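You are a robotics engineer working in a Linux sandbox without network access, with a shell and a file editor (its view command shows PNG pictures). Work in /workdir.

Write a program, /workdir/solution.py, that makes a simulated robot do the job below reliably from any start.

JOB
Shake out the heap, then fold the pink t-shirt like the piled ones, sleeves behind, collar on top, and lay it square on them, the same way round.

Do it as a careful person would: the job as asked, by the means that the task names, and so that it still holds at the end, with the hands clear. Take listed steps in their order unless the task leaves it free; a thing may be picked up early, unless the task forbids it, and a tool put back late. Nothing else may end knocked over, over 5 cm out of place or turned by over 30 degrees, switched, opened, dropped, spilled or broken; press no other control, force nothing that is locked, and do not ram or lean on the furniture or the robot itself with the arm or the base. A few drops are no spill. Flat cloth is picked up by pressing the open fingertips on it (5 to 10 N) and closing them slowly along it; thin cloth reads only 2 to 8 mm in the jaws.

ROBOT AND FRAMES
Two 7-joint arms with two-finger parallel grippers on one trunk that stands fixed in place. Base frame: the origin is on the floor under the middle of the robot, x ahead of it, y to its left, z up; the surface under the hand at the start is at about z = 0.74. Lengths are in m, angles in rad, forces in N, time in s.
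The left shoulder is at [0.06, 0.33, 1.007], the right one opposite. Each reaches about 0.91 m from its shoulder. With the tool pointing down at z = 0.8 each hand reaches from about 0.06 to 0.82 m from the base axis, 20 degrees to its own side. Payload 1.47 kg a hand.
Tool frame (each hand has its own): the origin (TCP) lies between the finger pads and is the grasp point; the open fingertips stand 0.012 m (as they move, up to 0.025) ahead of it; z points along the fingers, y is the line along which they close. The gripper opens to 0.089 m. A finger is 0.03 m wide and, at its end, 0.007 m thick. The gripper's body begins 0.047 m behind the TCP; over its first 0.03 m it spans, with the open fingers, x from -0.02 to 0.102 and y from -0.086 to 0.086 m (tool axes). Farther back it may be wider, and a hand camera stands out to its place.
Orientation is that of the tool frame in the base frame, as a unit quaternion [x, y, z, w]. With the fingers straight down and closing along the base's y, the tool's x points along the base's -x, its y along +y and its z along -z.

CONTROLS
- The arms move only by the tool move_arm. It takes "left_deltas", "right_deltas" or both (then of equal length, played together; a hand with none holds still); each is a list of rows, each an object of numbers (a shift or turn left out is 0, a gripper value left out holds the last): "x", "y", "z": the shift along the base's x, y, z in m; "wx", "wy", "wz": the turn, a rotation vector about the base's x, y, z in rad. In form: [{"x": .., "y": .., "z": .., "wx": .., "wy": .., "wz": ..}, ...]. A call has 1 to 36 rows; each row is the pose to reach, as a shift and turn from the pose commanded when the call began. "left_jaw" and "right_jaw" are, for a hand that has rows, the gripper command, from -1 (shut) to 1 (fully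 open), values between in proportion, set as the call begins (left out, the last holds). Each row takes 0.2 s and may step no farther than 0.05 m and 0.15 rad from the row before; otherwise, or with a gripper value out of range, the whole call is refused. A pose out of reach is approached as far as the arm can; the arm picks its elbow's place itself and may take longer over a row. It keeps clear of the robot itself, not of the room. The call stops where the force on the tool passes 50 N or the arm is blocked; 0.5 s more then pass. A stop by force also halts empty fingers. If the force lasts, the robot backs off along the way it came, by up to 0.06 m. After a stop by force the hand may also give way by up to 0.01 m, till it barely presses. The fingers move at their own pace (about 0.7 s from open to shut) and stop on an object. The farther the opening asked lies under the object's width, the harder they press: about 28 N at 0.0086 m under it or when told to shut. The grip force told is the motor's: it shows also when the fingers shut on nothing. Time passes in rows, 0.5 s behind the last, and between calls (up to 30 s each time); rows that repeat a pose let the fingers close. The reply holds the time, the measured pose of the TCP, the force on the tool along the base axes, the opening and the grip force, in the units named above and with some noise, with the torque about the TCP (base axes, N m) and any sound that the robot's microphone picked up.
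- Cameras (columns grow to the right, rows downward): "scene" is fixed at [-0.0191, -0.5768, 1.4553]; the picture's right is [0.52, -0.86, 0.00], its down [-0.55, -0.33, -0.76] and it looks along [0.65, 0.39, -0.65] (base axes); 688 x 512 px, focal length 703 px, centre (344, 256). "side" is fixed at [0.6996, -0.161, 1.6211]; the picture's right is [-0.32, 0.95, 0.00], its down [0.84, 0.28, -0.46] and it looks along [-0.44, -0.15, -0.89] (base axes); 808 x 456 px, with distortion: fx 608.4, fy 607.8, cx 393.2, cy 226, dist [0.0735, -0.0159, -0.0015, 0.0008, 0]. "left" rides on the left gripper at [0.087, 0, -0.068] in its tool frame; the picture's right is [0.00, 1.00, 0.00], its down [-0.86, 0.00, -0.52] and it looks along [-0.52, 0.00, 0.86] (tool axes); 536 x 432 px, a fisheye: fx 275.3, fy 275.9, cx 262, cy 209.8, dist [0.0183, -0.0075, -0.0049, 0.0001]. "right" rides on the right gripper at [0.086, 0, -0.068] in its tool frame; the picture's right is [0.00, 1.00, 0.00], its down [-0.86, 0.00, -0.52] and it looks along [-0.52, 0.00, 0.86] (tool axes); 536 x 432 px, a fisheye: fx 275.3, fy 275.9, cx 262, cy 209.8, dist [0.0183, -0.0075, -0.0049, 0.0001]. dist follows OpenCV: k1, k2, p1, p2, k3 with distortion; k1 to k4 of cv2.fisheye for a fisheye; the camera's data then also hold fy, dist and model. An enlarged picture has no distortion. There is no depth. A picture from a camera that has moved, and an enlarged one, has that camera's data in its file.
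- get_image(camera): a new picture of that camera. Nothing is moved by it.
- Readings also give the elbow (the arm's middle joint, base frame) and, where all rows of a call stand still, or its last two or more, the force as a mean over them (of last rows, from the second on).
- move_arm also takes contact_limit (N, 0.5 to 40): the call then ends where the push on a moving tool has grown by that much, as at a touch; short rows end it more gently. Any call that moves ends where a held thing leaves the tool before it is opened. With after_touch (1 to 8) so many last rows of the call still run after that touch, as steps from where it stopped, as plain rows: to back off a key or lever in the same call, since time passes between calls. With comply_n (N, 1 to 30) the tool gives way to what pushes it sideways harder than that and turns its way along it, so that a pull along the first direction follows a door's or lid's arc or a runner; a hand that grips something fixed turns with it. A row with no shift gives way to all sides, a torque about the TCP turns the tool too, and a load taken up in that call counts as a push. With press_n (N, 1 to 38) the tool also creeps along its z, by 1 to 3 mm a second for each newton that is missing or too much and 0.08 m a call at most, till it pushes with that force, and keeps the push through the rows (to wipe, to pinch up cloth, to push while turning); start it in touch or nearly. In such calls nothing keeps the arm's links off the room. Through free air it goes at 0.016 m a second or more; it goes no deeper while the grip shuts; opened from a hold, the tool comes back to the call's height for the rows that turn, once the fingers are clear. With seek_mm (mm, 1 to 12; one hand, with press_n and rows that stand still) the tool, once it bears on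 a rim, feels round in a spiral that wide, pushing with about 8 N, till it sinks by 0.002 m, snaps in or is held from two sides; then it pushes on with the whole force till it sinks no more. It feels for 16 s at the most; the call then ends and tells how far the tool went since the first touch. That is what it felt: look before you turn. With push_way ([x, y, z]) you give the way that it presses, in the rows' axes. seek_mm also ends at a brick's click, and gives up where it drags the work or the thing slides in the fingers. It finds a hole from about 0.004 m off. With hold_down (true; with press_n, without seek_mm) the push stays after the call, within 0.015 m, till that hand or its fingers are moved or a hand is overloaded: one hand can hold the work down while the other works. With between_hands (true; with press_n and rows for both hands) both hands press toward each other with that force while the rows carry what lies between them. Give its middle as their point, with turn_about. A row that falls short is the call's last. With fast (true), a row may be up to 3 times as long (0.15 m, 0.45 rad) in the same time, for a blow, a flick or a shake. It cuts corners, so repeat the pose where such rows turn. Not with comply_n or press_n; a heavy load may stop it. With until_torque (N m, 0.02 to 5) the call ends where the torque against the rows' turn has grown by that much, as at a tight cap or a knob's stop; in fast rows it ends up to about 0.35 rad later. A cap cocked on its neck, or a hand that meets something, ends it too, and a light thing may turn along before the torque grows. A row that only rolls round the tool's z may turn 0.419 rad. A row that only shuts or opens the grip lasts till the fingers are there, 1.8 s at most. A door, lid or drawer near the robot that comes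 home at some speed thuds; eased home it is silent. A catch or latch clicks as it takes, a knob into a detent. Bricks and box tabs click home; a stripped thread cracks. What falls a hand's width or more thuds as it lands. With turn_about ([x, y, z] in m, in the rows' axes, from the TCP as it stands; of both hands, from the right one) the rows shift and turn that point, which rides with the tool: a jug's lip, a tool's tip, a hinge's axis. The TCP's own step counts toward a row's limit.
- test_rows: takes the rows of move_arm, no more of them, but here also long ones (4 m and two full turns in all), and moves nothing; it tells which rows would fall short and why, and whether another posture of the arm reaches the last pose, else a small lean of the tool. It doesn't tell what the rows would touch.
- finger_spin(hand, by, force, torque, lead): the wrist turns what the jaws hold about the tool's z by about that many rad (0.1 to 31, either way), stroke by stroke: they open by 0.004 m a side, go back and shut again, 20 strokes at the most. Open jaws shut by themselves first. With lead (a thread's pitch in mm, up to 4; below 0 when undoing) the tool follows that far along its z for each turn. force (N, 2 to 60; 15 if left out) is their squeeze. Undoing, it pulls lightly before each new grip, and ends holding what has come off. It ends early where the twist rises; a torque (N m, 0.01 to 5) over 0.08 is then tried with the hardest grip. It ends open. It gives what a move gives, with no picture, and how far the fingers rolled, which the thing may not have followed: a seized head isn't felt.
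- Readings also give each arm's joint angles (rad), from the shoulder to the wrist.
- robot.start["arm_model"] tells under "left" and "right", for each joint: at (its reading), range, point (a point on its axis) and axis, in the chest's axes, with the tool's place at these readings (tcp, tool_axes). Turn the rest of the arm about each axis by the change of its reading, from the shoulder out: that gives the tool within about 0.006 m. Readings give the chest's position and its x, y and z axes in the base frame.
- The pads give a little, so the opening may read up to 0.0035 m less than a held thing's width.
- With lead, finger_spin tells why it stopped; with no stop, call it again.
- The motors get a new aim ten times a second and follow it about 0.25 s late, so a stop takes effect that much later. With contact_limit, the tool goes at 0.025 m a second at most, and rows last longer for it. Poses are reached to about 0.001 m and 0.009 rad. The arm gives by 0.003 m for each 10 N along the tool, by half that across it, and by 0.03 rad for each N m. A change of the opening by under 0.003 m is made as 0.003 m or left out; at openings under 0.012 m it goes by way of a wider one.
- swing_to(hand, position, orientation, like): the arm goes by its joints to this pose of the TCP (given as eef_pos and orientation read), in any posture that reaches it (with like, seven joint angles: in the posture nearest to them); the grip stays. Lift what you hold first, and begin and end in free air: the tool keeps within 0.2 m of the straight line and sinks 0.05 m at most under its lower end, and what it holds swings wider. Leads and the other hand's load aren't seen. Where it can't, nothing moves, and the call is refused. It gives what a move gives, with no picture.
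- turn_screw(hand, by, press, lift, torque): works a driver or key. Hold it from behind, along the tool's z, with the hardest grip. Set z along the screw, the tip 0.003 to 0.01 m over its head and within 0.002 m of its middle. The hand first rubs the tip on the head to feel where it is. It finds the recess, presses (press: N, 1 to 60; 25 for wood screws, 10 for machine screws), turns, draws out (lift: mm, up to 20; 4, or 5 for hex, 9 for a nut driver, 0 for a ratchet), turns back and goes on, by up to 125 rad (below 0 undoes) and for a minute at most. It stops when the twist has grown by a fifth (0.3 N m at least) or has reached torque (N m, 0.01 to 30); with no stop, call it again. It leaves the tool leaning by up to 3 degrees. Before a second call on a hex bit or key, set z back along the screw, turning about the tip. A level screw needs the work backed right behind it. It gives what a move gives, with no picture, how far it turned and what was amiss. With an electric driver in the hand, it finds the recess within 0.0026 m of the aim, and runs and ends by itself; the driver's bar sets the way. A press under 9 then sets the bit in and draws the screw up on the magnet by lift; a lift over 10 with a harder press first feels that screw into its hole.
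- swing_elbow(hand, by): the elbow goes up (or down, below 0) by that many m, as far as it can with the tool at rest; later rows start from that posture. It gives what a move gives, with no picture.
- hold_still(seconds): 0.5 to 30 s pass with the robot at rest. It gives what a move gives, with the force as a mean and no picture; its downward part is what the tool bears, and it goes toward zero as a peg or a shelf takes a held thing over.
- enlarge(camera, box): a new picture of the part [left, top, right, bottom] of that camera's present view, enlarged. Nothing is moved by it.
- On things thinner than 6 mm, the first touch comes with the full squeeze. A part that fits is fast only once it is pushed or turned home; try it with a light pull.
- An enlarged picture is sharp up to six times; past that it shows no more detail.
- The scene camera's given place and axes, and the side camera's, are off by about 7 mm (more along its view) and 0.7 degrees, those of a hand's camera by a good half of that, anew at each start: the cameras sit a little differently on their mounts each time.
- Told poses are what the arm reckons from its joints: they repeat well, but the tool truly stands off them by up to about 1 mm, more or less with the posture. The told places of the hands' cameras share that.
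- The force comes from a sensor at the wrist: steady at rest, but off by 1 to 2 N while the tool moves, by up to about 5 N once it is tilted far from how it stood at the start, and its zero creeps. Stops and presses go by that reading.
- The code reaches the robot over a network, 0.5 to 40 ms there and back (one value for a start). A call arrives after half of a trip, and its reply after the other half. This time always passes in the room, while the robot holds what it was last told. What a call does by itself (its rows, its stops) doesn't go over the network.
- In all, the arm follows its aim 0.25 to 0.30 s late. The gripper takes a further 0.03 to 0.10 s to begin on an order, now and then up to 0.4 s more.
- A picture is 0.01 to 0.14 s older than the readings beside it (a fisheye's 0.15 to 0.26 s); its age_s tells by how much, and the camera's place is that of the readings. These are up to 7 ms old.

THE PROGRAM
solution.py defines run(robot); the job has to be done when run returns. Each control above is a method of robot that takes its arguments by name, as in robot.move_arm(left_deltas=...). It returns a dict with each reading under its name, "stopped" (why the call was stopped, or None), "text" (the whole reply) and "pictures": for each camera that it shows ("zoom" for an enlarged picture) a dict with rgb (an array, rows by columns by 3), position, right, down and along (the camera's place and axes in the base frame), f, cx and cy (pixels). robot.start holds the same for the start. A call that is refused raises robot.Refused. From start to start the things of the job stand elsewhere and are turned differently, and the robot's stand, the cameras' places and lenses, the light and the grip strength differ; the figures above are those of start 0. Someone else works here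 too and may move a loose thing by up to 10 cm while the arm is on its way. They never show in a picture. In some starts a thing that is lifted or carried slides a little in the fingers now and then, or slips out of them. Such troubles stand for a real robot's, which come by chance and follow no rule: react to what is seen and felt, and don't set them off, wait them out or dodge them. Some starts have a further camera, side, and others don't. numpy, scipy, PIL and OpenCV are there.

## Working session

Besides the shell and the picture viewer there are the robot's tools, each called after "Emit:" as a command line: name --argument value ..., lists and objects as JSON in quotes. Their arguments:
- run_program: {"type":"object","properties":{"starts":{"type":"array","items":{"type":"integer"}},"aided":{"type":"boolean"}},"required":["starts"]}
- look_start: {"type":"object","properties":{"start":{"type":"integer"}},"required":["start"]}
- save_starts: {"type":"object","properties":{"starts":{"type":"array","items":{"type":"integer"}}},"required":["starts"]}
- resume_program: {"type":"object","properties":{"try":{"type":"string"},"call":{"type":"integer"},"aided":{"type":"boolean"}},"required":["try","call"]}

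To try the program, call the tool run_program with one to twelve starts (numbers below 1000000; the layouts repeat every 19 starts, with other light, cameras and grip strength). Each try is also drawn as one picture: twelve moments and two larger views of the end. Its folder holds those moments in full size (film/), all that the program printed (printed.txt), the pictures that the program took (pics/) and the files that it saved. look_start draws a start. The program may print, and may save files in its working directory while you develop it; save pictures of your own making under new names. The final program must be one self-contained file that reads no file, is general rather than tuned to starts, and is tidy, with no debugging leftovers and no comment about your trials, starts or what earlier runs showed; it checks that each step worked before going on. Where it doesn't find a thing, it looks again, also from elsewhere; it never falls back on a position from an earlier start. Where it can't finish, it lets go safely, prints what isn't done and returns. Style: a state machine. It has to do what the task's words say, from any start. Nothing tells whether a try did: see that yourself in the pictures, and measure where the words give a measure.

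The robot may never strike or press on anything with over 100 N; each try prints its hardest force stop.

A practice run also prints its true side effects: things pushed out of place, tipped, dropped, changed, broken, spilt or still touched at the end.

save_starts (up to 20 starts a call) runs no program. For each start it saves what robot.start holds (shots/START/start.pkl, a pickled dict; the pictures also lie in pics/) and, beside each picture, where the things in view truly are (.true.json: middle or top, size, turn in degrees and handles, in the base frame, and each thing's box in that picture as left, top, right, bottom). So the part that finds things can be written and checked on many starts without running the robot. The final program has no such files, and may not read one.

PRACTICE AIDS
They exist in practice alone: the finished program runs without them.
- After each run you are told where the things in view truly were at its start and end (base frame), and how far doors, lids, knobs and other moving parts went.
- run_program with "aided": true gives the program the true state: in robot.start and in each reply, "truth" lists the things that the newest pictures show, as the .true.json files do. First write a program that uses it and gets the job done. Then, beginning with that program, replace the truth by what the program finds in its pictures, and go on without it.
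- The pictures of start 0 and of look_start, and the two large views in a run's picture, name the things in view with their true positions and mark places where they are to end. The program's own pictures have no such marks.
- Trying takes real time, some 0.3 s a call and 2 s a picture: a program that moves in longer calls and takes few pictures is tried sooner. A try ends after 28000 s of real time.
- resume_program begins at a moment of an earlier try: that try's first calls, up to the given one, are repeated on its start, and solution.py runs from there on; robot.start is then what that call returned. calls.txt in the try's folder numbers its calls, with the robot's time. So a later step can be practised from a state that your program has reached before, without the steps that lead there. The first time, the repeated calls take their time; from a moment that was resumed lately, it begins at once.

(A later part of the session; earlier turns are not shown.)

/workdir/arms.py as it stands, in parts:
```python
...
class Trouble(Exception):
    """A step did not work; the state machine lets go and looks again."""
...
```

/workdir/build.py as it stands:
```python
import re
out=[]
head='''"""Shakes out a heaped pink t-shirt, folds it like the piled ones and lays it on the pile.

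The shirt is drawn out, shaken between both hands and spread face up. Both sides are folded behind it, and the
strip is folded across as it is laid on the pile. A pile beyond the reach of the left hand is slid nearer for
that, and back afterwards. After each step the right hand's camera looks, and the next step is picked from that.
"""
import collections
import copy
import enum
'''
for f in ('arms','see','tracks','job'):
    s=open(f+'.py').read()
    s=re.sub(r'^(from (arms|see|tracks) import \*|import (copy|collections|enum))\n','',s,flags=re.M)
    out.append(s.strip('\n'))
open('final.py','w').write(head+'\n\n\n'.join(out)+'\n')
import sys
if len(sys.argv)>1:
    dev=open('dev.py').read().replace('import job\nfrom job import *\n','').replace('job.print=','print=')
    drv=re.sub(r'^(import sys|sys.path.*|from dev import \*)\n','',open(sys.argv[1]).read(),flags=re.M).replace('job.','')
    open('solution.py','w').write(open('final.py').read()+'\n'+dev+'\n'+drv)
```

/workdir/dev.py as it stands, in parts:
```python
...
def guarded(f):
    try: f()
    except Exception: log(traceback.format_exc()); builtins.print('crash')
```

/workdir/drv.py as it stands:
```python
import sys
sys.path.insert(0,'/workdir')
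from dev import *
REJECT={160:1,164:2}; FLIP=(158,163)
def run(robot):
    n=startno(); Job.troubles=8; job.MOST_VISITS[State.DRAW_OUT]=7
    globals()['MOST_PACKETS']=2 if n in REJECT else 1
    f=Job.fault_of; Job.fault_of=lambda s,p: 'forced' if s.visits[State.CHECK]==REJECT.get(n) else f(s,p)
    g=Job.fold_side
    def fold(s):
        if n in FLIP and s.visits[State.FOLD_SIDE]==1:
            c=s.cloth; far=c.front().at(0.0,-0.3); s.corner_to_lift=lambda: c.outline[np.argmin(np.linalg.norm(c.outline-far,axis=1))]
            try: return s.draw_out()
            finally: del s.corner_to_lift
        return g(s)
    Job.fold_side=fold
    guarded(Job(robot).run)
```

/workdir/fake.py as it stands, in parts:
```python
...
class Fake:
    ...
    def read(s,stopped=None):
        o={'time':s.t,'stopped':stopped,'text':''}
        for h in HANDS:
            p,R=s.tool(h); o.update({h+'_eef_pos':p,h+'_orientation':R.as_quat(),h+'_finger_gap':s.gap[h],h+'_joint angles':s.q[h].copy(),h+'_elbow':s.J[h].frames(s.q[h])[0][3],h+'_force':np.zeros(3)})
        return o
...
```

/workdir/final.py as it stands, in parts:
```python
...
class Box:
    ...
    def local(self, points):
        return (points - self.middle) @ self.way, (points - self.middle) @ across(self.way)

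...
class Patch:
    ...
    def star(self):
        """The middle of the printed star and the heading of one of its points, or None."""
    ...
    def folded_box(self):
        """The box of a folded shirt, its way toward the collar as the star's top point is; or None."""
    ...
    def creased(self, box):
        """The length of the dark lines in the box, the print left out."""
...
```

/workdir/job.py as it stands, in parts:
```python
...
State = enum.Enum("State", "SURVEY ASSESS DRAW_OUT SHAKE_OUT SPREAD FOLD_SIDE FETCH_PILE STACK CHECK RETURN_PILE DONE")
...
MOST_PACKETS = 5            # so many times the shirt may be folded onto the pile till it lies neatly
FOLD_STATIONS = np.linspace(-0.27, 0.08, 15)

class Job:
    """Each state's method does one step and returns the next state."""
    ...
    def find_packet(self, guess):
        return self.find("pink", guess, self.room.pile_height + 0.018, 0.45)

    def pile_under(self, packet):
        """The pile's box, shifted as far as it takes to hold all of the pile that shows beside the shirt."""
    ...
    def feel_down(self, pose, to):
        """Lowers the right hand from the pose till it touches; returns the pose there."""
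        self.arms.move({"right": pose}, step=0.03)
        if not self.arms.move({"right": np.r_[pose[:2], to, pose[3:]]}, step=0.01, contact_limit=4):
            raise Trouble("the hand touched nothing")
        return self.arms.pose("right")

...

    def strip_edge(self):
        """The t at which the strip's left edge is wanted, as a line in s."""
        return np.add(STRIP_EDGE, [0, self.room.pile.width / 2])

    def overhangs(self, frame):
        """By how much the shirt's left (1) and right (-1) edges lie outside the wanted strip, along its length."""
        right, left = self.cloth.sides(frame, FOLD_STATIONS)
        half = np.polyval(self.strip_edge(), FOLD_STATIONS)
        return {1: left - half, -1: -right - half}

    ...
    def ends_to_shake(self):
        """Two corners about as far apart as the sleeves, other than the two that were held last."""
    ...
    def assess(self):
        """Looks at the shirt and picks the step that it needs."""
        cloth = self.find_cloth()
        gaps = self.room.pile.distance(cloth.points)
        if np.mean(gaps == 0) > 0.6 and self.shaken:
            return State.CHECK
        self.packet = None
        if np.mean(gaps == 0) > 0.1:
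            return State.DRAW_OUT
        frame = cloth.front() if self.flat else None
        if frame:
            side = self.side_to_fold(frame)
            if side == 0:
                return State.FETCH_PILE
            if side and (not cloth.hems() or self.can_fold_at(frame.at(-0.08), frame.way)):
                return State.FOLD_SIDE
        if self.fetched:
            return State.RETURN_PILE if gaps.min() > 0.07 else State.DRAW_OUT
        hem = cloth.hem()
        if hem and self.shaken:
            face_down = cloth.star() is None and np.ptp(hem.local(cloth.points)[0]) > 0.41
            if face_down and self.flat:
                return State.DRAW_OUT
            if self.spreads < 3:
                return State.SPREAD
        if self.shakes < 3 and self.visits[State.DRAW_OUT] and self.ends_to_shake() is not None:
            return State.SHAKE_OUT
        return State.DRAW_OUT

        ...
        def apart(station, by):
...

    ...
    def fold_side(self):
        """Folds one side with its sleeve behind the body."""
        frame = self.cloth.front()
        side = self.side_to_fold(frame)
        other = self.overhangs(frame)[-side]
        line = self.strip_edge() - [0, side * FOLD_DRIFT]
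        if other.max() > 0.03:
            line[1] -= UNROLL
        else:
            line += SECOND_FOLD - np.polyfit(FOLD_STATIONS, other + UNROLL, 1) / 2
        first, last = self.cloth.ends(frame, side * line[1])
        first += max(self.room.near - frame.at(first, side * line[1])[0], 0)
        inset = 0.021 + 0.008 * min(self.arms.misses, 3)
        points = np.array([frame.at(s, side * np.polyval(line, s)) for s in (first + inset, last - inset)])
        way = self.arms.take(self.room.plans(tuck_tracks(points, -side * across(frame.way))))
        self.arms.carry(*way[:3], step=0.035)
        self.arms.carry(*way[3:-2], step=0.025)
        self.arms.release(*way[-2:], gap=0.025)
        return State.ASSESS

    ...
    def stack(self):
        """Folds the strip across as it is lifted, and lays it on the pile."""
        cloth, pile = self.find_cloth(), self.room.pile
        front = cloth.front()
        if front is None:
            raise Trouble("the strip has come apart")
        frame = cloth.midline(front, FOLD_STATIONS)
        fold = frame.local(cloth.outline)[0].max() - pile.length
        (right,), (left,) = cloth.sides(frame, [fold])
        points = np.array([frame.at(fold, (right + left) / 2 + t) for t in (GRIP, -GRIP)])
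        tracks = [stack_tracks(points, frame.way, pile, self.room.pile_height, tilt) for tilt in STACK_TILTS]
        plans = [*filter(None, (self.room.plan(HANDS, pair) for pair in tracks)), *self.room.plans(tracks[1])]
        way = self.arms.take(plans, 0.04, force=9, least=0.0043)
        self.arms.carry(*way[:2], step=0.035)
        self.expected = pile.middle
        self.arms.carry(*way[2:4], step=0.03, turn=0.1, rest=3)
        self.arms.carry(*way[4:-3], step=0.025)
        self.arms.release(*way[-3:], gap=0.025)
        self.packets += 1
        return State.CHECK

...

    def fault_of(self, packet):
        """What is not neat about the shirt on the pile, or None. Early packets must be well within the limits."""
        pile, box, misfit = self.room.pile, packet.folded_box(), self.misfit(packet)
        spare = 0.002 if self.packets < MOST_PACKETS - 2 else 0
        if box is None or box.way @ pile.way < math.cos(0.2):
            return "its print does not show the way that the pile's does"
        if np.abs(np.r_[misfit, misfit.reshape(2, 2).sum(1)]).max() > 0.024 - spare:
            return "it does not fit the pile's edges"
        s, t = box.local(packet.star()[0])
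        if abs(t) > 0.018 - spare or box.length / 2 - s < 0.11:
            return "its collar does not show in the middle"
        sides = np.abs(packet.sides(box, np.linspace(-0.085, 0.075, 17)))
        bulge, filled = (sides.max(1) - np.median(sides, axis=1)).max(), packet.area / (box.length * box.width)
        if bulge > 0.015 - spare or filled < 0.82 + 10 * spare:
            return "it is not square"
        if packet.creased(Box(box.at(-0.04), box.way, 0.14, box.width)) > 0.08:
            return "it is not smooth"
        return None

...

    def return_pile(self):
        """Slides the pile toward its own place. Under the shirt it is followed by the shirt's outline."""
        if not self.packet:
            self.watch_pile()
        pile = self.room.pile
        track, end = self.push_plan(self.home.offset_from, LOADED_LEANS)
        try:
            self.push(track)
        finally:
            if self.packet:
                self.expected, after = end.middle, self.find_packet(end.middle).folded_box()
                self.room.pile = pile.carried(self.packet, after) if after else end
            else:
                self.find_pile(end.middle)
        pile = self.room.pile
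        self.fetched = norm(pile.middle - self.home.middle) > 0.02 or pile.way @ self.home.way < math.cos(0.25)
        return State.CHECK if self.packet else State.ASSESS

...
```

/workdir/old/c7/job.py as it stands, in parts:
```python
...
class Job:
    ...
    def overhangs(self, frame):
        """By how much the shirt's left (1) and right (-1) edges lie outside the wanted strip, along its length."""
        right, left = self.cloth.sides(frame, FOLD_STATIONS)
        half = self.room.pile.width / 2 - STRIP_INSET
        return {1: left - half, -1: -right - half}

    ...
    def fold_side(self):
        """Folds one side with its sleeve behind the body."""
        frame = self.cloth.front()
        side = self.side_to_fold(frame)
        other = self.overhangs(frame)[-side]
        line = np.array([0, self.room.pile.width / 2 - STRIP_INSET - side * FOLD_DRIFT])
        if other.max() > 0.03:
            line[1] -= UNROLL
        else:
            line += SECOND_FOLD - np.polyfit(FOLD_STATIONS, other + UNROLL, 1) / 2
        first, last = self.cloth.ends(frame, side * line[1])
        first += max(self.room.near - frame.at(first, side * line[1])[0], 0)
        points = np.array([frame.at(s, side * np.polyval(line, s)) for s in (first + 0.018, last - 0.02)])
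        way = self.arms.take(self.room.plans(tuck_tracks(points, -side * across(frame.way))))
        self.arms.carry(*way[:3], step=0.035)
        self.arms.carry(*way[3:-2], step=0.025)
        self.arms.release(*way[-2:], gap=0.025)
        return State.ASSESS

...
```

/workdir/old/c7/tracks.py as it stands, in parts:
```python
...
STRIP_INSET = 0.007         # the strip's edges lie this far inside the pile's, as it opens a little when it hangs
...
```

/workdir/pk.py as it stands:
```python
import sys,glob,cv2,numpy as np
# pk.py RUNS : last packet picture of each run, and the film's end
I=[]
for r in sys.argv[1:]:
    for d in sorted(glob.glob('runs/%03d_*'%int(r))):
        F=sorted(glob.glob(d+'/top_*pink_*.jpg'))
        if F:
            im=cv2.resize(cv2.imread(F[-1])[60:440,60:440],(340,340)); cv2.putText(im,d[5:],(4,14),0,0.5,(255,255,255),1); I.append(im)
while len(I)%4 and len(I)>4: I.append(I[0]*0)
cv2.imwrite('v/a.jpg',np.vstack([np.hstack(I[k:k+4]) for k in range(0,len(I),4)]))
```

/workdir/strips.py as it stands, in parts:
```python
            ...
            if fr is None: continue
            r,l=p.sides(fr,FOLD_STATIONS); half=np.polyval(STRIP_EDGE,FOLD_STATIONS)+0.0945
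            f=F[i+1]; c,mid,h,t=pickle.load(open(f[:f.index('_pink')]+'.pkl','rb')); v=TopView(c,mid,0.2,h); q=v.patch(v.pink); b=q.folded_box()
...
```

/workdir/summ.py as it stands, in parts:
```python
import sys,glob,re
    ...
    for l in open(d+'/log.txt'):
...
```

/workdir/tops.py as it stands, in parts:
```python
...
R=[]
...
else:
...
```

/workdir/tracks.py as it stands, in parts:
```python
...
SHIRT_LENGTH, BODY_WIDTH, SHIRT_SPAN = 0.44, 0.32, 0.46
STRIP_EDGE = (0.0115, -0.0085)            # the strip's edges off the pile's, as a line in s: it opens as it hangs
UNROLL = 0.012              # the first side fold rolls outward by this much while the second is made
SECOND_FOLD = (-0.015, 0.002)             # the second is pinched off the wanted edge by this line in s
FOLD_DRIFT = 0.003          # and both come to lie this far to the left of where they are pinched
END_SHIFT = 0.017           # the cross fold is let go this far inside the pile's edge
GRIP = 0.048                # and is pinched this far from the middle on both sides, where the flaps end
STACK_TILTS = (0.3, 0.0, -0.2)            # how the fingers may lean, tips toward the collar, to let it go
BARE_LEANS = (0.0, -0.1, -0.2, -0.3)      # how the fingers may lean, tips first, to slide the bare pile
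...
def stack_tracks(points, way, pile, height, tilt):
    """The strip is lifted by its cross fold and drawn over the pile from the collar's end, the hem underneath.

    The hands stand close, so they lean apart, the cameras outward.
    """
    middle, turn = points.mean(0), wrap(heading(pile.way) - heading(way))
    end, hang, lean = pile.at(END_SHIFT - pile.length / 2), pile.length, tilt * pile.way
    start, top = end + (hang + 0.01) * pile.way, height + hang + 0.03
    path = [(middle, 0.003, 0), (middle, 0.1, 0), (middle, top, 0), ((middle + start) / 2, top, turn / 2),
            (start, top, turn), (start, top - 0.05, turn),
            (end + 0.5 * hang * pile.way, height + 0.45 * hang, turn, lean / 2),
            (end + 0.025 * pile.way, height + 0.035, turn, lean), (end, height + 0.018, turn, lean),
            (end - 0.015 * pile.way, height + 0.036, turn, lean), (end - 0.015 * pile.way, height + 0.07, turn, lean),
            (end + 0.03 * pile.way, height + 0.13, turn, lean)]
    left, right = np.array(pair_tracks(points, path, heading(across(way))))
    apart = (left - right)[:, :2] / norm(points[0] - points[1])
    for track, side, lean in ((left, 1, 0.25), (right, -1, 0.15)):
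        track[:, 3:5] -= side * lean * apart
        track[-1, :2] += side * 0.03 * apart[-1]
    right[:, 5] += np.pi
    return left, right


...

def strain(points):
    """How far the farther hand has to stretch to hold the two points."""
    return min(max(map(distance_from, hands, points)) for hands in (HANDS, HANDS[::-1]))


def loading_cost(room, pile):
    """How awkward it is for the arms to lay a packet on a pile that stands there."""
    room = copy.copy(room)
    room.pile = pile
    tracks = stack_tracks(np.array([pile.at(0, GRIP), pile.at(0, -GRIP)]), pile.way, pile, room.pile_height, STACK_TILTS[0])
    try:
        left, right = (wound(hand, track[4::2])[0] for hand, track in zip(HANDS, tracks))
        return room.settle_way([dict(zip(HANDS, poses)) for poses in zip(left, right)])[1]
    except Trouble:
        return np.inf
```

View /workdir/v/a.jpg

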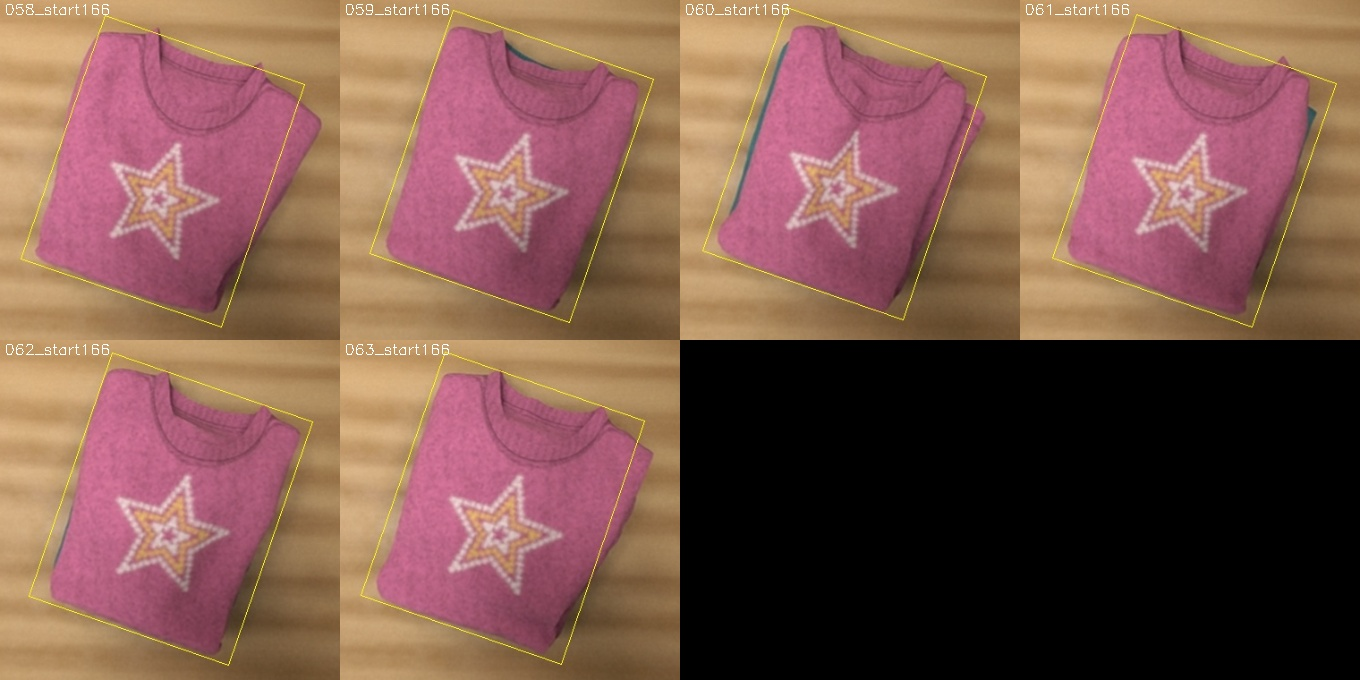

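```bash
cd /workdir; mkdir -p old/c8; cp arms.py see.py tracks.py job.py old/c8/; python - <<'E'
s=open('tracks.py').read()
s=s.replace("""STRIP_EDGE = (0.0115, -0.0085)            # the strip's edges off the pile's, as a line in s: it opens as it hangs
""","""STRIP_INSET = 0.013         # the strip's edges lie this far inside the pile's, as it opens while it hangs
""")
s=s.replace("""GRIP = 0.048                # and is pinched this far from the middle on both sides, where the flaps end
""","""GRIP = 0.049                # and is pinched this far from the middle on both sides, over the flaps
SLACK, STRETCH = 0.005, 0.013             # each hand yields while it hangs, and draws it smooth as it lands
""")
s=s.replace("""    for track, side, lean in ((left, 1, 0.25), (right, -1, 0.15)):
        track[:, 3:5] -= side * lean * apart
        track[-1, :2] += side * 0.03 * apart[-1]
""","""    outward = np.array([0] + [-SLACK] * 7 + [STRETCH] * 3 + [0.04])[:, None]
    for track, side, lean in ((left, 1, 0.25), (right, -1, 0.15)):
        track[:, :2] += side * outward * apart
        track[:, 3:5] -= side * lean * apart
""")
i=s.index("def strain("); j=s.index("def loading_cost(")
s=s[:i]+s[j:]
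open('tracks.py','w').write(s)
s=open('job.py').read()
s=s.replace('''    def strip_edge(self):
        """The t at which the strip's left edge is wanted, as a line in s."""
        return np.add(STRIP_EDGE, [0, self.room.pile.width / 2])

''','')
s=s.replace("half = np.polyval(self.strip_edge(), FOLD_STATIONS)","half = self.room.pile.width / 2 - STRIP_INSET")
s=s.replace("line = self.strip_edge() - [0, side * FOLD_DRIFT]","line = np.array([0, self.room.pile.width / 2 - STRIP_INSET - side * FOLD_DRIFT])")
s=s.replace("least=0.0043","least=0.0046")
s=s.replace("step=0.01, contact_limit=4):\n            raise Trouble(\"the hand touched","step=0.004, contact_limit=4):\n            raise Trouble(\"the hand touched")
open('job.py','w').write(s)
E
grep -n "STRIP_EDGE\|strip_edge" *.py | cut -c1-80; cat fake.py; cat t2.py | head -40; grep -n -B3 -A3 "50\b" runs/047_start158/log.txt | head -30 | cut -c1-200
```

```text
exp.py:73:    if edge: job.STRIP_EDGE=edge
final.py:784:STRIP_EDGE = (0.0115, -0.0085)            # the strip's edges off t
final.py:1119:    def strip_edge(self):
final.py:1121:        return np.add(STRIP_EDGE, [0, self.room.pile.width / 2])
final.py:1126:        half = np.polyval(self.strip_edge(), FOLD_STATIONS)
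final.py:1295:        line = self.strip_edge() - [0, side * FOLD_DRIFT]
strips.py:12:            r,l=p.sides(fr,FOLD_STATIONS); half=np.polyval(STRIP_ED
"""Offline replay: fake.py RUN [starts] - the job on a kinematic robot with a run's recorded pictures."""
import sys,glob,pickle,os,time
from job import *
import job
from vis import load
np.set_printoptions(suppress=True,precision=2,linewidth=200)
class End(Exception): pass
class Fake:
    class Refused(Exception): pass
    def __init__(s,d):
        n=int(d.split('start')[1].split('_')[0]); s.start=pickle.load(open(f'shots/{n%19}/start.pkl','rb'))
        s.J={h:Joints(s.start,h) for h in HANDS}; s.q={h:np.array(s.start[h+'_joint angles']) for h in HANDS}
        s.gap={h:0.0888 for h in HANDS}; s.t=0; s.pics=[f for f in sorted(glob.glob(d+'/pics/*.png')) if '000_' not in f]
        s.stats=[]; s.swings=0; s.short=0
        s.start.update(s.read())
    def tool(s,h,q=None):
        p,a=s.J[h].frames(s.q[h] if q is None else q); return p[7],Rotation.from_matrix(a[7:].T)
    def read(s,stopped=None):
        o={'time':s.t,'stopped':stopped,'text':''}
        for h in HANDS:
            p,R=s.tool(h); o.update({h+'_eef_pos':p,h+'_orientation':R.as_quat(),h+'_finger_gap':s.gap[h],h+'_joint angles':s.q[h].copy(),h+'_elbow':s.J[h].frames(s.q[h])[0][3],h+'_force':np.zeros(3)})
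        return o
    def step(s,h,q,p,R):
        J=s.J[h]
        for _ in range(3):
            P,A=J.frames(q); miss=np.r_[p-P[7],(R*Rotation.from_matrix(A[7:])).as_rotvec()]
            M=np.vstack([np.cross(A[:7],P[7]-P[:7]).T,A[:7].T]); w=np.ones(7)
            for _ in range(3):
                d=w*(M.T@np.linalg.solve((M*w)@M.T+1e-4*np.eye(6),miss)); bad=((q+d<J.ranges[:,0])|(q+d>J.ranges[:,1]))&(w>0)
                if not bad.any(): break
                w[bad]=0
            q=np.clip(q+d,*J.ranges.T)
        return q,norm(J.frames(q)[0][7]-p)+0.1*(R*s.tool(h,q)[1].inv()).magnitude()
    def follow(s,h,rows,floor=None,note=False):
        q=s.q[h]; p0,R0=s.tool(h); a=np.zeros(6)
        for r in rows:
            b=np.array([r[k] for k in 'x y z wx wy wz'.split()]); n=math.ceil(max(norm(b[:3]-a[:3])/0.05,norm(b[3:]-a[3:])/0.15,1e-3))
            for k in np.arange(1,n+1)/n:
                c=a+(b-a)*k; p,R=p0+c[:3],Rotation.from_rotvec(c[3:])*R0
                tip=p+R.apply([0,0,TIP])
                if floor and tip[2]<floor(tip): return s.step(h,q,p+[0,0,floor(tip)-tip[2]],R)[0],'touch'
                q,miss=s.step(h,q,p,R)
                if miss>0.01: return q,'short'
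                if note:
                    P=s.J[h].frames(q)[0]; line=normed(P[5]*0+P[4]-P[1]); up=normed(np.array([0,0,1.])-line*line[2]); e=P[3]-P[1]
                    s.stats.append((h=='right',math.atan2(e@np.cross(line,up),e@up),q[2],P[3][1]))
            a=b
        return q,None
    def floor(s,tip):
        r=s.job.room
        return TABLE_Z+(0.042 if r.pile is None or r.pile.distance(tip[:2])==0 else 0)
    def move_arm(s,**k):
        st=None
        for h in HANDS:
            if h+'_deltas' in k:
                s.q[h],why=s.follow(h,k[h+'_deltas'],s.floor if 'contact_limit' in k else None,True); n=len(k[h+'_deltas'])
                if why=='touch': st='touch'
                if why=='short': s.short+=1
                if 'press_n' in k:
                    p,R=s.tool(h); z=R.apply([0,0,1.]); tip=p+TIP*z; s.q[h]=s.step(h,s.q[h],p+z*(tip[2]-s.floor(tip))/-z[2],R)[0]
                if h+'_jaw' in k: s.gap[h]=(k[h+'_jaw']+1)/2*FULL_GAP or (0.005 if 'press_n' in k else 0)
        s.t+=0.2*n+0.5
        return s.read(st)
    def test_rows(s,**k):
        return {'text':' '.join('fall short' for h in HANDS if s.follow(h,k[h+'_deltas'])[1])}
    def swing_to(s,hand,position,orientation,like):
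        s.swings+=1; s.q[hand]=s.step(hand,np.array(like),np.array(position),Rotation.from_quat(orientation))[0]; s.t+=1.4; return s.read()
    def get_image(s,camera,box=None):
        if not s.pics: raise End
        return {'pictures':{'zoom' if box else camera:load(s.pics.pop(0))}}
    enlarge=get_image
def replay(d,verbose=False):
    f=Fake(d); j=Job(f); f.job=j; out=[]
    job.print=lambda *a: out.append('<'+' '.join(map(str,a))[:70]+'>')
    for st in State:
        if st not in(State.DONE,State.ASSESS):
            def w(inner=getattr(j,st.name.lower()),n=st.name[:4].lower()): out.append(n); return inner()
            setattr(j,st.name.lower(),w)
    t=time.time()
    try: j.run()
    except End: out.append('END')
    S=np.array(f.stats); R=S[S[:,0]==1]; L=S[S[:,0]==0]
    print(d[5:],'cpu %.0f'%(time.time()-t),'swings',f.swings,'short',f.short,'swivel R %.1f L %.1f J3 R %.1f L %.1f wall %.2f'%(abs(R[:,1]).max(),abs(L[:,1]).max(),abs(R[:,2]).max(),abs(L[:,2]).max(),R[:,3].min()-j.room.right),' '.join(out),flush=True)
if __name__=='__main__':
    for d in sorted(glob.glob('runs/%03d_*'%int(sys.argv[1]))):
        if len(sys.argv)<3 or d.split('start')[1] in sys.argv[2].split(','): replay(d)
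from job import *
import time,sys
from multiprocessing import Pool
np.set_printoptions(suppress=True,precision=3)
L={0:(0.441,-0.633,1,.238,-.989),1:(0.402,-0.798,-31,.18,-1.082),2:(0.349,-0.228,9,.18,-.578),3:(0.343,-0.56,10,.19,-.887),4:(0.609,-0.306,1,.334,-.638),5:(0.457,-0.325,-9,.24,-.638),6:(0.437,-0.236,-6,.2,-.53),7:(0.46,-0.198,-4,.289,-.593),8:(0.682,-0.345,10,.388,-.689),9:(0.559,-0.263,13,.277,-.584),10:(0.447,-0.705,1,.286,-1.03),11:(0.559,-0.751,23,.289,-1.025),12:(0.483,-0.70,30,.25,-1.0),13:(0.459,-0.636,5,.25,-.98),14:(0.473,-0.228,-20,.25,-.58),15:(0.548,-0.711,21,.29,-1.0),16:(0.5,-.741,-8,.28,-1.03),17:(0.499,-0.637,-11,.28,-.98),18:(0.612,-0.348,-21,.33,-.64)}
def mk(k):
    x,y,a,near,right=L[k]; j=Job.__new__(Job); j.room=r=Room(); r.near,r.right,r.left=near,right,right+1.265; r.pile=Box((x,y),unit(math.radians(a)),0.226,0.187); r.pile_height=0.04; j.fetched=False; j.places=None; j.home=r.pile; return j
def B(b): return f'({b.middle[0]:.2f},{b.middle[1]:.2f},{math.degrees(heading(b.way)):.0f})'
def one(k):
    j=mk(k); r=j.room; home=r.pile; t=time.time(); o=f'{k} {B(home)} '
    try:
        tr,dock=j.dock_plan(); j.dock=dock; o+=f'dock {B(dock)} {loading_cost(r,dock):.2f} lean {9 if tr is None else norm(tr[0][3:5]):.1f} t{time.time()-t:.0f}'
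        end=np.array([max(0.66,r.near+0.41),j.middle_y(0.27)])
        pts=np.array([end+[-0.31,0.135],end+[-0.31,-0.135]]); P=j.lay_plans(pts,unit(np.pi),(-0.2,0),False)
        w=P[0][1][-2]; m=(w['left'][:2]+w['right'][:2])/2; w=P[0][1][-5]; u=normed((w['left'][:2]+w['right'][:2])/2-m); box=Box(m+0.2*u,u,.44,.19)
        o+=f' place {B(box)} {[round(float(c),2) for c,_ in P][:2]} t{time.time()-t:.0f}'
        F=[r.plans(tuck_tracks(np.array([box.at(s, side * 0.082) for s in (-0.2, 0.18)]), -side * across(box.way))) for side in (1,-1)]
        o+=f' folds {[round(float(f[0][0]),2) if f else None for f in F]}'
        r.pile=dock; S=r.plan(HANDS,stack_tracks(np.array([box.at(0,GRIP),box.at(0,-GRIP)]),u,dock,0.04,0.3)); o+=f' stack {S and round(float(S[0]),2)}'
        if tr is not None:
            tr,e=j.push_plan(home.offset_from, LOADED_LEANS); o+=f' back {e.offset_from(home):.3f}'
    except (Trouble,IndexError) as e: o+=f' !! {e}'
    return o
if __name__=='__main__':
    with Pool() as p:
        for o in p.imap(one,[int(a) for a in sys.argv[1:]] or L): print(o,flush=True)
5-  [7 t=7.9] l[0.4   0.3   1.201] [ 0.3  0.  -0. ] F[0. 0. 0.] g0.0 | r[ 0.359 -0.33   1.05 ] [ 0. -0.  0.] F[0. 0. 0.] g0.0 E [-0.19  1.25] J3 0.1 0.5 
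6-  [10 t=9.9] l[0.36  0.4   1.051] [-0.  0.  0.] F[-0.  0. -0.] g0.0 | r[ 0.429 -0.226  0.889] [-0.  -0.   0.3] F[ 0. -0.  0.] g0.0 E [-0.22  1.28] J3 -0.0 1.0 
7-  [11 t=10.9] r[ 0.428 -0.227  0.831] [-0.   0.   0.3] F[0. 0. 0.] g0.0 E [-0.25  1.29] J3 -0.0 1.2 
8:  [12 t=14.2] r[ 0.431 -0.226  0.776] [0.  0.  0.3] F[-3. -1.  8.] g0.0 E [-0.27  1.29] J3 -0.0 1.8 stopped in row 8 (right hand): the force on the tool passed its limit at 50 N (the reading
9:     > stops so far: 1, the hardest at 50 N
10-  [13 t=15.5] r[ 0.429 -0.226  0.889] [ 0.  -0.   0.3] F[ 0. -0. -0.] g0.0 E [-0.23  1.28] J3 -0.0 1.0 
11:     > stops so far: 1, the hardest at 50 N
12-  [14 swing] right [-0.42 -0.29  0.67  2.44  0.22  0.94 -0.17] [ 0.03   0.009 -0.029 -0.001 -0.015 -0.002  0.01 ] None
13-  [15 swing] right [-0.07 -0.24  0.34  2.44  0.09  0.93 -0.07] [ 0.013  0.001 -0.013 -0.001 -0.007  0.001  0.004] None
14-  [16 swing] right [ 0.28 -0.22  0.    2.44 -0.    0.92  0.01] [-0.005  0.002  0.005 -0.    -0.002  0.001  0.001] None
15-  [18 t=21.3] l[0.36 0.4  1.05] [-0.  0.  0.] F[ 0. -0.  0.] g0.0 | r[ 0.368 -0.226  1.078] [0.3 0.  0. ] F[0. 0. 0.] g0.0887 E [-0.36  1.26] J3 -0.0 0.1 
16:     > stops so far: 1, the hardest at 50 N
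17-LOOK 1 pile (0.432,-0.233,-6,0.218x0.180) ([0.437, -0.236, 0.771], -6.0)
18-room [ 0.229 -0.53   0.727  0.036]
19-  [21 t=23.6] l[0.36  0.4   1.049] [-0.  0.  0.] F[0. 0. 0.] g0.0 | r[0.426 0.105 1.192] [ 0.3  0.1 -0. ] F[ 0.  0. -0.] g0.0887 E [-0.25  1.28] J3 -0.0 0.7 
20:     > stops so far: 1, the hardest at 50 N
21-LOOK 2 [22] at [0.517 0.122] area 0.035 hems [] front None None {'lies_open': 0.24, 'top_z': 0.813}
22-== draw_out [22] t=23.6
23-  [24 t=26.2] l[0.628 0.079 0.832] [-0.   0.  -0.4] F[-0. -0. -0.] g0.0347 | r[ 0.36  -0.331  1.049] [0. 0. 0.] F[ 0.  0. -0.] g0.0887 E [-0.34  1.28] J3 0.3 -0.0 
24:     > stops so far: 1, the hardest at 50 N
25-  [26 t=27.4] l[0.631 0.081 0.775] [ 0.  -0.  -0.4] F[0. 0. 0.] g0.0347 E [-0.34  1.28] J3 0.3 -0.0 
26:     > stops so far: 1, the hardest at 50 N
27-  [27 t=30.1] l[0.633 0.08  0.744] [ 0.  -0.  -0.4] F[-1.  0.  6.] g0.0353 E [-0.34  1.28] J3 0.3 -0.0 
28:     > stops so far: 1, the hardest at 50 N
29-  [28 t=31.7] l[0.633 0.079 0.745] [ 0.  -0.  -0.4] F[-1. -1.  8.] g0.0052 E [-0.34  1.28] J3 0.3 -0.0 
30:     > stops so far: 1, the hardest at 50 N
31-  [29 t=35.0] l[0.482 0.001 1.294] [ 0.3 -0.2 -0.4] F[ 0.  0. -0.] g0.0052 E [-0.34  1.28] J3 0.4 -0.0 
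32:     > stops so far: 1, the hardest at 50 N
33-  [30 t=36.5] l[ 0.482 -0.001  1.3  ] [ 0.4 -0.2 -0.4] F[ 0.  0. -0.] g0.0052 E [-0.34  1.28] J3 0.5 -0.0 
34:     > stops so far: 1, the hardest at 50 N
```

```bash
cd /workdir; sed -i 's/step=0.004, contact_limit=4/step=0.003, contact_limit=4/' job.py; sed -i 's/P=j.lay_plans(pts,unit(np.pi),(-0.2,0),False)/P=j.lay_plans(pts,unit(np.pi))/; s/side \* 0.082/side * 0.075/' t2.py; sed -i 's/half=np.polyval(STRIP_EDGE,FOLD_STATIONS)+0.0945/half=0.0945-STRIP_INSET/' strips.py; nproc; (time python t2.py) 2>&1 | cut -c1-170; cp t2.py old/c8/; cd old/c8; python t2.py | awk '{print $1,$4,$5,$(NF-3),$(NF-2),$(NF-1),$NF}' | tr '\n' ';'
```

```text
2
0 (0.44,-0.63,1) dock (0.45,-0.25,-3) 0.04 lean 0.0 t0 place (0.50,0.06,10) [0.18, 0.18] t26 folds [0.02, 0.07] stack 0.42 back 0.000
1 (0.40,-0.80,-31) dock (0.53,-0.26,5) 0.07 lean 0.0 t0 place (0.47,-0.00,0) [0.15, 0.16] t6 folds [0.03, 0.02] stack 0.51 back 0.000
2 (0.35,-0.23,9) dock (0.35,-0.33,-7) 0.11 lean 0.0 t2 place (0.48,0.10,10) [0.19, 0.2] t35 folds [0.03, 0.03] stack 0.56 back 0.000
3 (0.34,-0.56,10) dock (0.33,-0.25,-6) 0.20 lean 0.0 t0 place (0.47,-0.00,0) [0.15, 0.16] t52 folds [0.03, 0.02] stack 0.64 back 0.000
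4 (0.61,-0.31,1) dock (0.61,-0.19,-3) 0.15 lean 0.0 t0 place (0.57,0.10,10) [0.7, 0.7] t33 folds [0.08, 0.23] stack 0.36 back 0.000
5 (0.46,-0.33,-9) dock (0.47,-0.26,-5) 0.06 lean 0.0 t0 place (0.50,0.08,10) [0.18, 0.18] t57 folds [0.02, 0.06] stack 0.41 back 0.000
6 (0.44,-0.24,-6) dock (0.44,-0.24,-6) 0.05 lean 9.0 t0 place (0.48,0.10,10) [0.17, 0.18] t27 folds [0.03, 0.03] stack 0.41
7 (0.46,-0.20,-4) dock (0.46,-0.20,-4) 0.03 lean 9.0 t0 place (0.55,0.14,10) [0.41, 0.45] t17 folds [0.1, 0.09] stack 0.38
8 (0.68,-0.34,10) dock (0.67,-0.13,-2) 0.23 lean 0.0 t0 place (0.61,0.12,0) [2.01] t11 folds [0.86, 0.58] stack 0.42 back 0.000
9 (0.56,-0.26,13) dock (0.56,-0.26,13) 0.08 lean 9.0 t0 place (0.54,0.10,10) [0.31, 0.31] t26 folds [0.04, 0.1] stack 0.56
10 (0.45,-0.70,1) dock (0.46,-0.25,-3) 0.04 lean 0.0 t0 place (0.51,0.06,0) [0.5, 0.5] t13 folds [0.1, 0.05] stack 0.47 back 0.000
11 (0.56,-0.75,23) dock (0.48,-0.26,-5) 0.06 lean 0.3 t0 place (0.55,0.04,10) [0.45, 0.46] t19 folds [0.03, 0.27] stack 0.37 back 0.000
12 (0.48,-0.70,30) dock (0.39,-0.26,-6) 0.08 lean 0.0 t0 place (0.51,0.06,10) [0.21, 0.23] t20 folds [0.02, 0.09] stack 0.46 back 0.000
13 (0.46,-0.64,5) dock (0.45,-0.25,-3) 0.05 lean 0.0 t0 place (0.51,0.08,10) [0.2, 0.21] t19 folds [0.02, 0.07] stack 0.42 back 0.000
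14 (0.47,-0.23,-20) dock (0.47,-0.23,-20) 0.08 lean 9.0 t0 place (0.51,0.12,10) [0.2, 0.24] t18 folds [0.04, 0.04] stack 0.31
15 (0.55,-0.71,21) dock (0.47,-0.25,-3) 0.05 lean 0.2 t0 place (0.55,0.06,10) [0.41, 0.44] t20 folds [0.04, 0.21] stack 0.39 back 0.000
16 (0.50,-0.74,-8) dock (0.55,-0.24,-4) 0.13 lean 0.0 t0 place (0.53,0.06,0) [0.45, 0.46] t15 folds [0.12, 0.08] stack 0.43 back 0.000
17 (0.50,-0.64,-11) dock (0.55,-0.24,-3) 0.10 lean 0.0 t0 place (0.54,0.08,10) [0.33, 0.35] t24 folds [0.03, 0.14] stack 0.38 back 0.000
18 (0.61,-0.35,-21) dock (0.49,-0.30,-21) 0.18 lean 0.0 t0 place (0.57,0.10,10) [0.67, 0.67] t41 folds [0.07, 0.21] stack 0.34 back 0.000

real	4m37.016s
user	8m2.306s
sys	0m46.978s
0 (0.45,-0.25,-3) 0.05 stack 0.42 back 0.000;1 (0.53,-0.26,5) 0.07 stack 0.51 back 0.000;2 (0.35,-0.33,-7) 0.11 stack 0.56 back 0.000;3 (0.33,-0.25,-6) 0.20 stack 0.64 back 0.000;4 (0.61,-0.19,-3) 0.16 stack 0.37 back 0.000;5 (0.47,-0.26,-5) 0.06 stack 0.41 back 0.000;6 (0.44,-0.24,-6) 0.05 [0.03, 0.03] stack 0.42;7 (0.46,-0.20,-4) 0.03 [0.1, 0.09] stack 0.39;8 (0.67,-0.13,-2) 0.23 stack 0.43 back 0.000;9 (0.56,-0.26,13) 0.07 [0.04, 0.1] stack 0.56;10 (0.46,-0.25,-3) 0.04 stack 0.47 back 0.000;11 (0.48,-0.26,-5) 0.06 stack 0.37 back 0.000;12 (0.39,-0.26,-6) 0.08 stack 0.46 back 0.000;13 (0.45,-0.25,-3) 0.05 stack 0.43 back 0.000;14 (0.47,-0.23,-20) 0.08 [0.04, 0.04] stack 0.33;15 (0.47,-0.25,-3) 0.05 stack 0.39 back 0.000;16 (0.55,-0.24,-4) 0.13 stack 0.44 back 0.000;17 (0.55,-0.24,-3) 0.10 stack 0.38 back 0.000;18 (0.49,-0.30,-21) 0.18 stack 0.35 back 0.000;
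```

```bash
cd /workdir; python - <<'E'
s=open('job.py').read()
i=s.index("    def fault_of("); j=s.index("    def return_pile(")
s=s[:i]+'''    def fault_of(self, packet, spare):
        """What keeps the shirt on the pile from being neat with so much to spare, or None."""
        pile, box, misfit = self.room.pile, packet.folded_box(), self.misfit(packet)
        if box is None or box.way @ pile.way < math.cos(0.2):
            return "its print does not show the way that the pile's does"
        if np.abs(np.r_[misfit, misfit.reshape(2, 2).sum(1)]).max() > 0.025 - spare:
            return "it does not fit the pile's edges"
        s, t = box.local(packet.star()[0])
        if abs(t) > 0.019 - spare or box.length / 2 - s < 0.11:
            return "its collar does not show in the middle"
        sides = np.abs(packet.sides(box, np.linspace(-0.085, 0.075, 17)))
        if max(misfit.max(), *(sides.max(1) - np.median(sides, axis=1))) > 0.015 - spare:
            return "a part of it sticks out"
        if packet.area / (box.length * box.width) < 0.82 + 10 * spare:
            return "it is not square"
        if packet.creased(Box(box.at(-0.04), box.way, 0.14, box.width)) > 0.08:
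            return "it is not smooth"
        return None

    def check(self):
        """Judges the shirt on the pile. One that is not neat is taken off and begun again, while tries are left."""
        spare = SPARE if self.packet is None and self.packets < MOST_PACKETS - 1 else 0
        self.cloth, self.packet = self.find_packet(self.room.pile.middle), None
        self.room.pile = self.pile_under(self.cloth)
        self.fault = self.fault_of(self.cloth, spare)
        if self.fault and self.packets < MOST_PACKETS:
            print(f"The shirt is taken off the pile again: {self.fault}.")
            return State.DRAW_OUT
        self.packet = self.cloth.folded_box() or self.room.pile
        return State.RETURN_PILE if self.fetched else State.DONE

'''+s[j:]
s=s.replace("FOLD_STATIONS = np","SPARE = 0.003               # all but the last two times it must be this far within the limits\nFOLD_STATIONS = np")
open('job.py','w').write(s)
E
python summ.py 47; python tops.py 47 164 : 150 9
```

```text
153(1) t=269.5 surv0 draw20 ~ shak35 shak51 spre67 ~ fold85 fold98 ~ ~ ~ ~ fetc115 ~ ~ ~ stac132 chec146 ~ ~ retu151 chec162 <The pink t-shirt lies folded on the pile.>
154(2) t=274.4 surv0 ~ ~ ~ draw20 ~ ~ shak36 shak52 spre68 ~ fold86 fold99 fetc112 stac126 chec145 ~ retu149 ~ chec161 <Not done: the pink t-shirt lies on the pile, but it does not fit the pile's edges.>
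155(3) t=330.8 surv0 draw17 shak31 draw47 shak61 shak77 spre93 ~ ~ ~ fold113 fold126 fetc139 stac153 chec172 ~ retu176 ~ ~ chec189 <The pink t-shirt lies folded on the pile.>
156(4) t=224.6 surv0 ~ ~ draw19 shak33 spre49 fold66 fold79 fetc92 stac106 chec120 retu123 chec134 <The pink t-shirt lies folded on the pile.>
158(6) t=508.5 surv0 ~ ~ ~ ~ ~ draw22 shak36 shak52 spre68 draw85 shak99 <SHAKE_OUT: a hand holds no cloth> shak111 <SHAKE_OUT: a hand holds no cloth> shak123 draw139 shak153 shak169 spre185 draw202 shak216 shak232 spre248 fold265 fold278 fetc291 stac294 chec308 ~ ~ <The pink t-shirt lies folded on the pile.>
159(7) t=391.0 surv0 ~ draw18 shak32 ~ ~ ~ shak51 <SHAKE_OUT: a hand holds no cloth> draw66 shak80 shak96 shak112 spre128 draw145 shak159 spre175 fold192 fold205 fetc218 stac221 chec235 ~ ~ <The pink t-shirt lies folded on the pile.>
160(8) t=440.0 surv0 ~ ~ draw19 shak33 shak49 spre65 fold82 fold95 fetc108 stac122 chec136 <The shirt is taken off the pile again: forced.> draw139 ~ ~ retu155 shak172 spre188 fold205 ~ ~ fold220 fetc233 stac247 chec261 retu264 chec275 <Not done: the pink t-shirt lies on the pile, but it does not fit the pile's edges.>
163(11) t=677.1 surv0 draw20 shak34 draw50 shak64 shak80 spre96 ~ draw114 shak128 shak144 ~ ~ spre162 draw179 shak193 shak209 spre225 ~ ~ ~ ~ ~ draw247 shak261 shak277 spre293 fold310 fold323 ~ ~ ~ ~ fetc340 ~ ~ ~ stac357 chec371 ~ ~ retu376 chec387 <The pink t-shirt lies folded on the pile.>
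164(12) t=1072.0 surv0 draw20 shak34 shak50 spre66 fold83 fold96 ~ ~ ~ ~ ~ fetc114 ~ ~ ~ stac131 chec145 ~ ~ <The shirt is taken off the pile again: it does not fit the pile's edges.> draw150 ~ retu165 shak182 ~ ~ spre200 fold217 shak230 draw246 shak260 shak276 spre292 ~ ~ draw311 shak325 shak341 spre357 ~ ~ fold376 shak389 draw405 shak419 shak435 spre451 draw468 shak482 shak498 ~ ~ spre516 fold533 fold546 fetc559 ~ ~ ~ stac576 chec590 ~ ~ retu595 chec606 retu609 chec620 <The pink t-shirt lies folded on the pile.>
166(14) t=229.8 surv0 ~ ~ ~ ~ ~ draw22 shak36 shak52 spre68 fold85 fold98 fetc111 stac114 chec128 <The pink t-shirt lies folded on the pile.>
168(16) t=458.9 surv0 ~ draw21 shak35 spre51 ~ spre69 ~ ~ spre88 shak105 ~ ~ ~ shak124 draw140 shak154 shak170 ~ ~ spre188 ~ fold206 fold219 fetc232 stac246 chec260 retu263 chec274 <Not done: the pink t-shirt lies on the pile, but it does not fit the pile's edges.>
170(18) t=229.5 surv0 ~ ~ draw19 shak33 spre49 fold66 fold79 fetc92 stac106 chec120 retu123 chec134 <Not done: the pink t-shirt lies on the pile, but it does not fit the pile's edges.>
```

View /workdir/v/a.jpg

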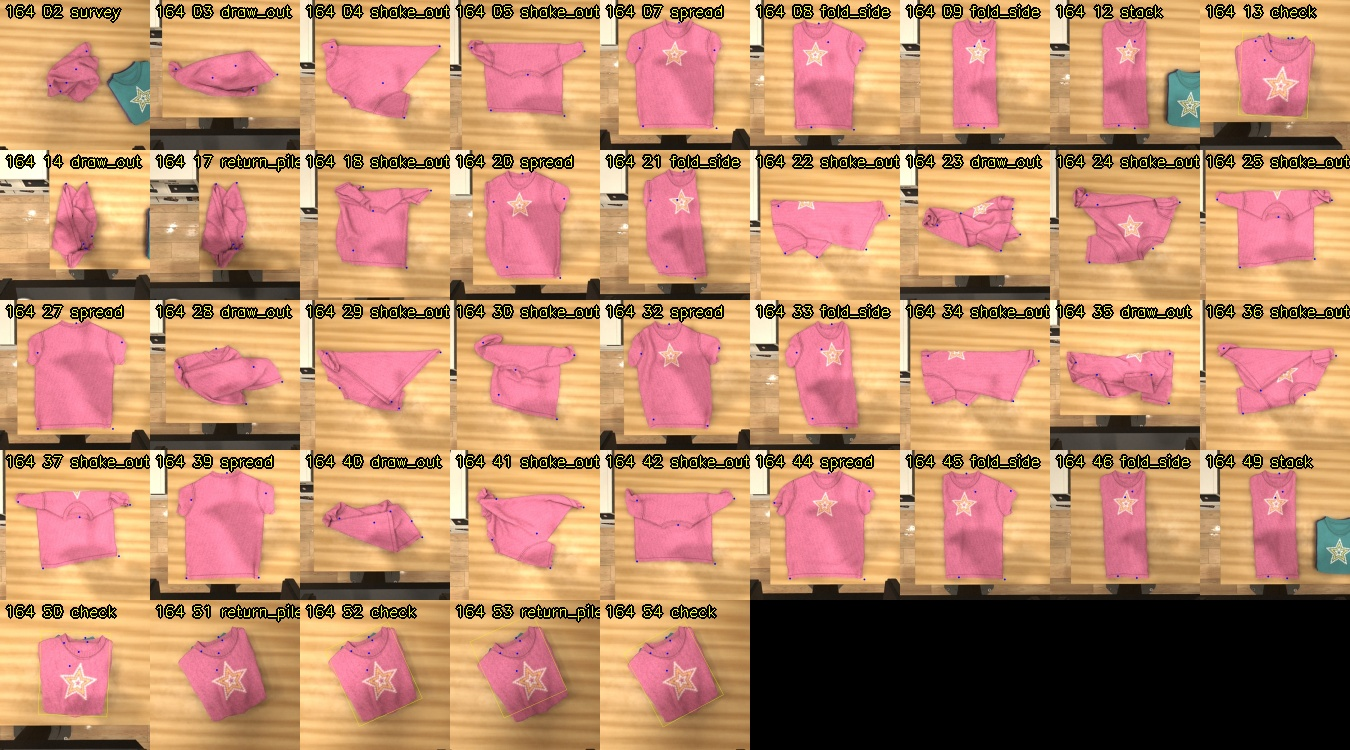

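```bash
cd /workdir; python - <<'E'
s=open('job.py').read()
s=s.replace("""        if self.shakes < 3 and self.visits[State.DRAW_OUT] and self.ends_to_shake() is not None:
""","""        if self.shakes < 3 and self.visits[State.DRAW_OUT] and not self.flat and self.ends_to_shake() is not None:
""")
open('job.py','w').write(s)
open('drv.py','w').write('''import sys
sys.path.insert(0,'/workdir')
from dev import *
def run(robot):
    Job.troubles=30; globals()['MOST_PACKETS']=4
    guarded(Job(robot).run)
''')
E
python build.py drv.py; python -c "import solution"; timeout 500 python fake.py 47 156,166
```

```text
047_start156 cpu 34 swings 4 short 0 swivel R 1.1 L 0.5 J3 R 0.6 L 0.6 wall 0.19 surv draw shak spre fold fold fetc stac chec <The shirt is taken off the pile again: a part of it sticks out.> draw draw <DRAW_OUT: the arms cannot follow any plan> END
047_start166 cpu 29 swings 7 short 0 swivel R 0.5 L 0.5 J3 R 1.2 L 1.2 wall 0.17 surv draw shak shak spre fold fold fetc stac chec <The shirt is taken off the pile again: it is not square.> draw END
```

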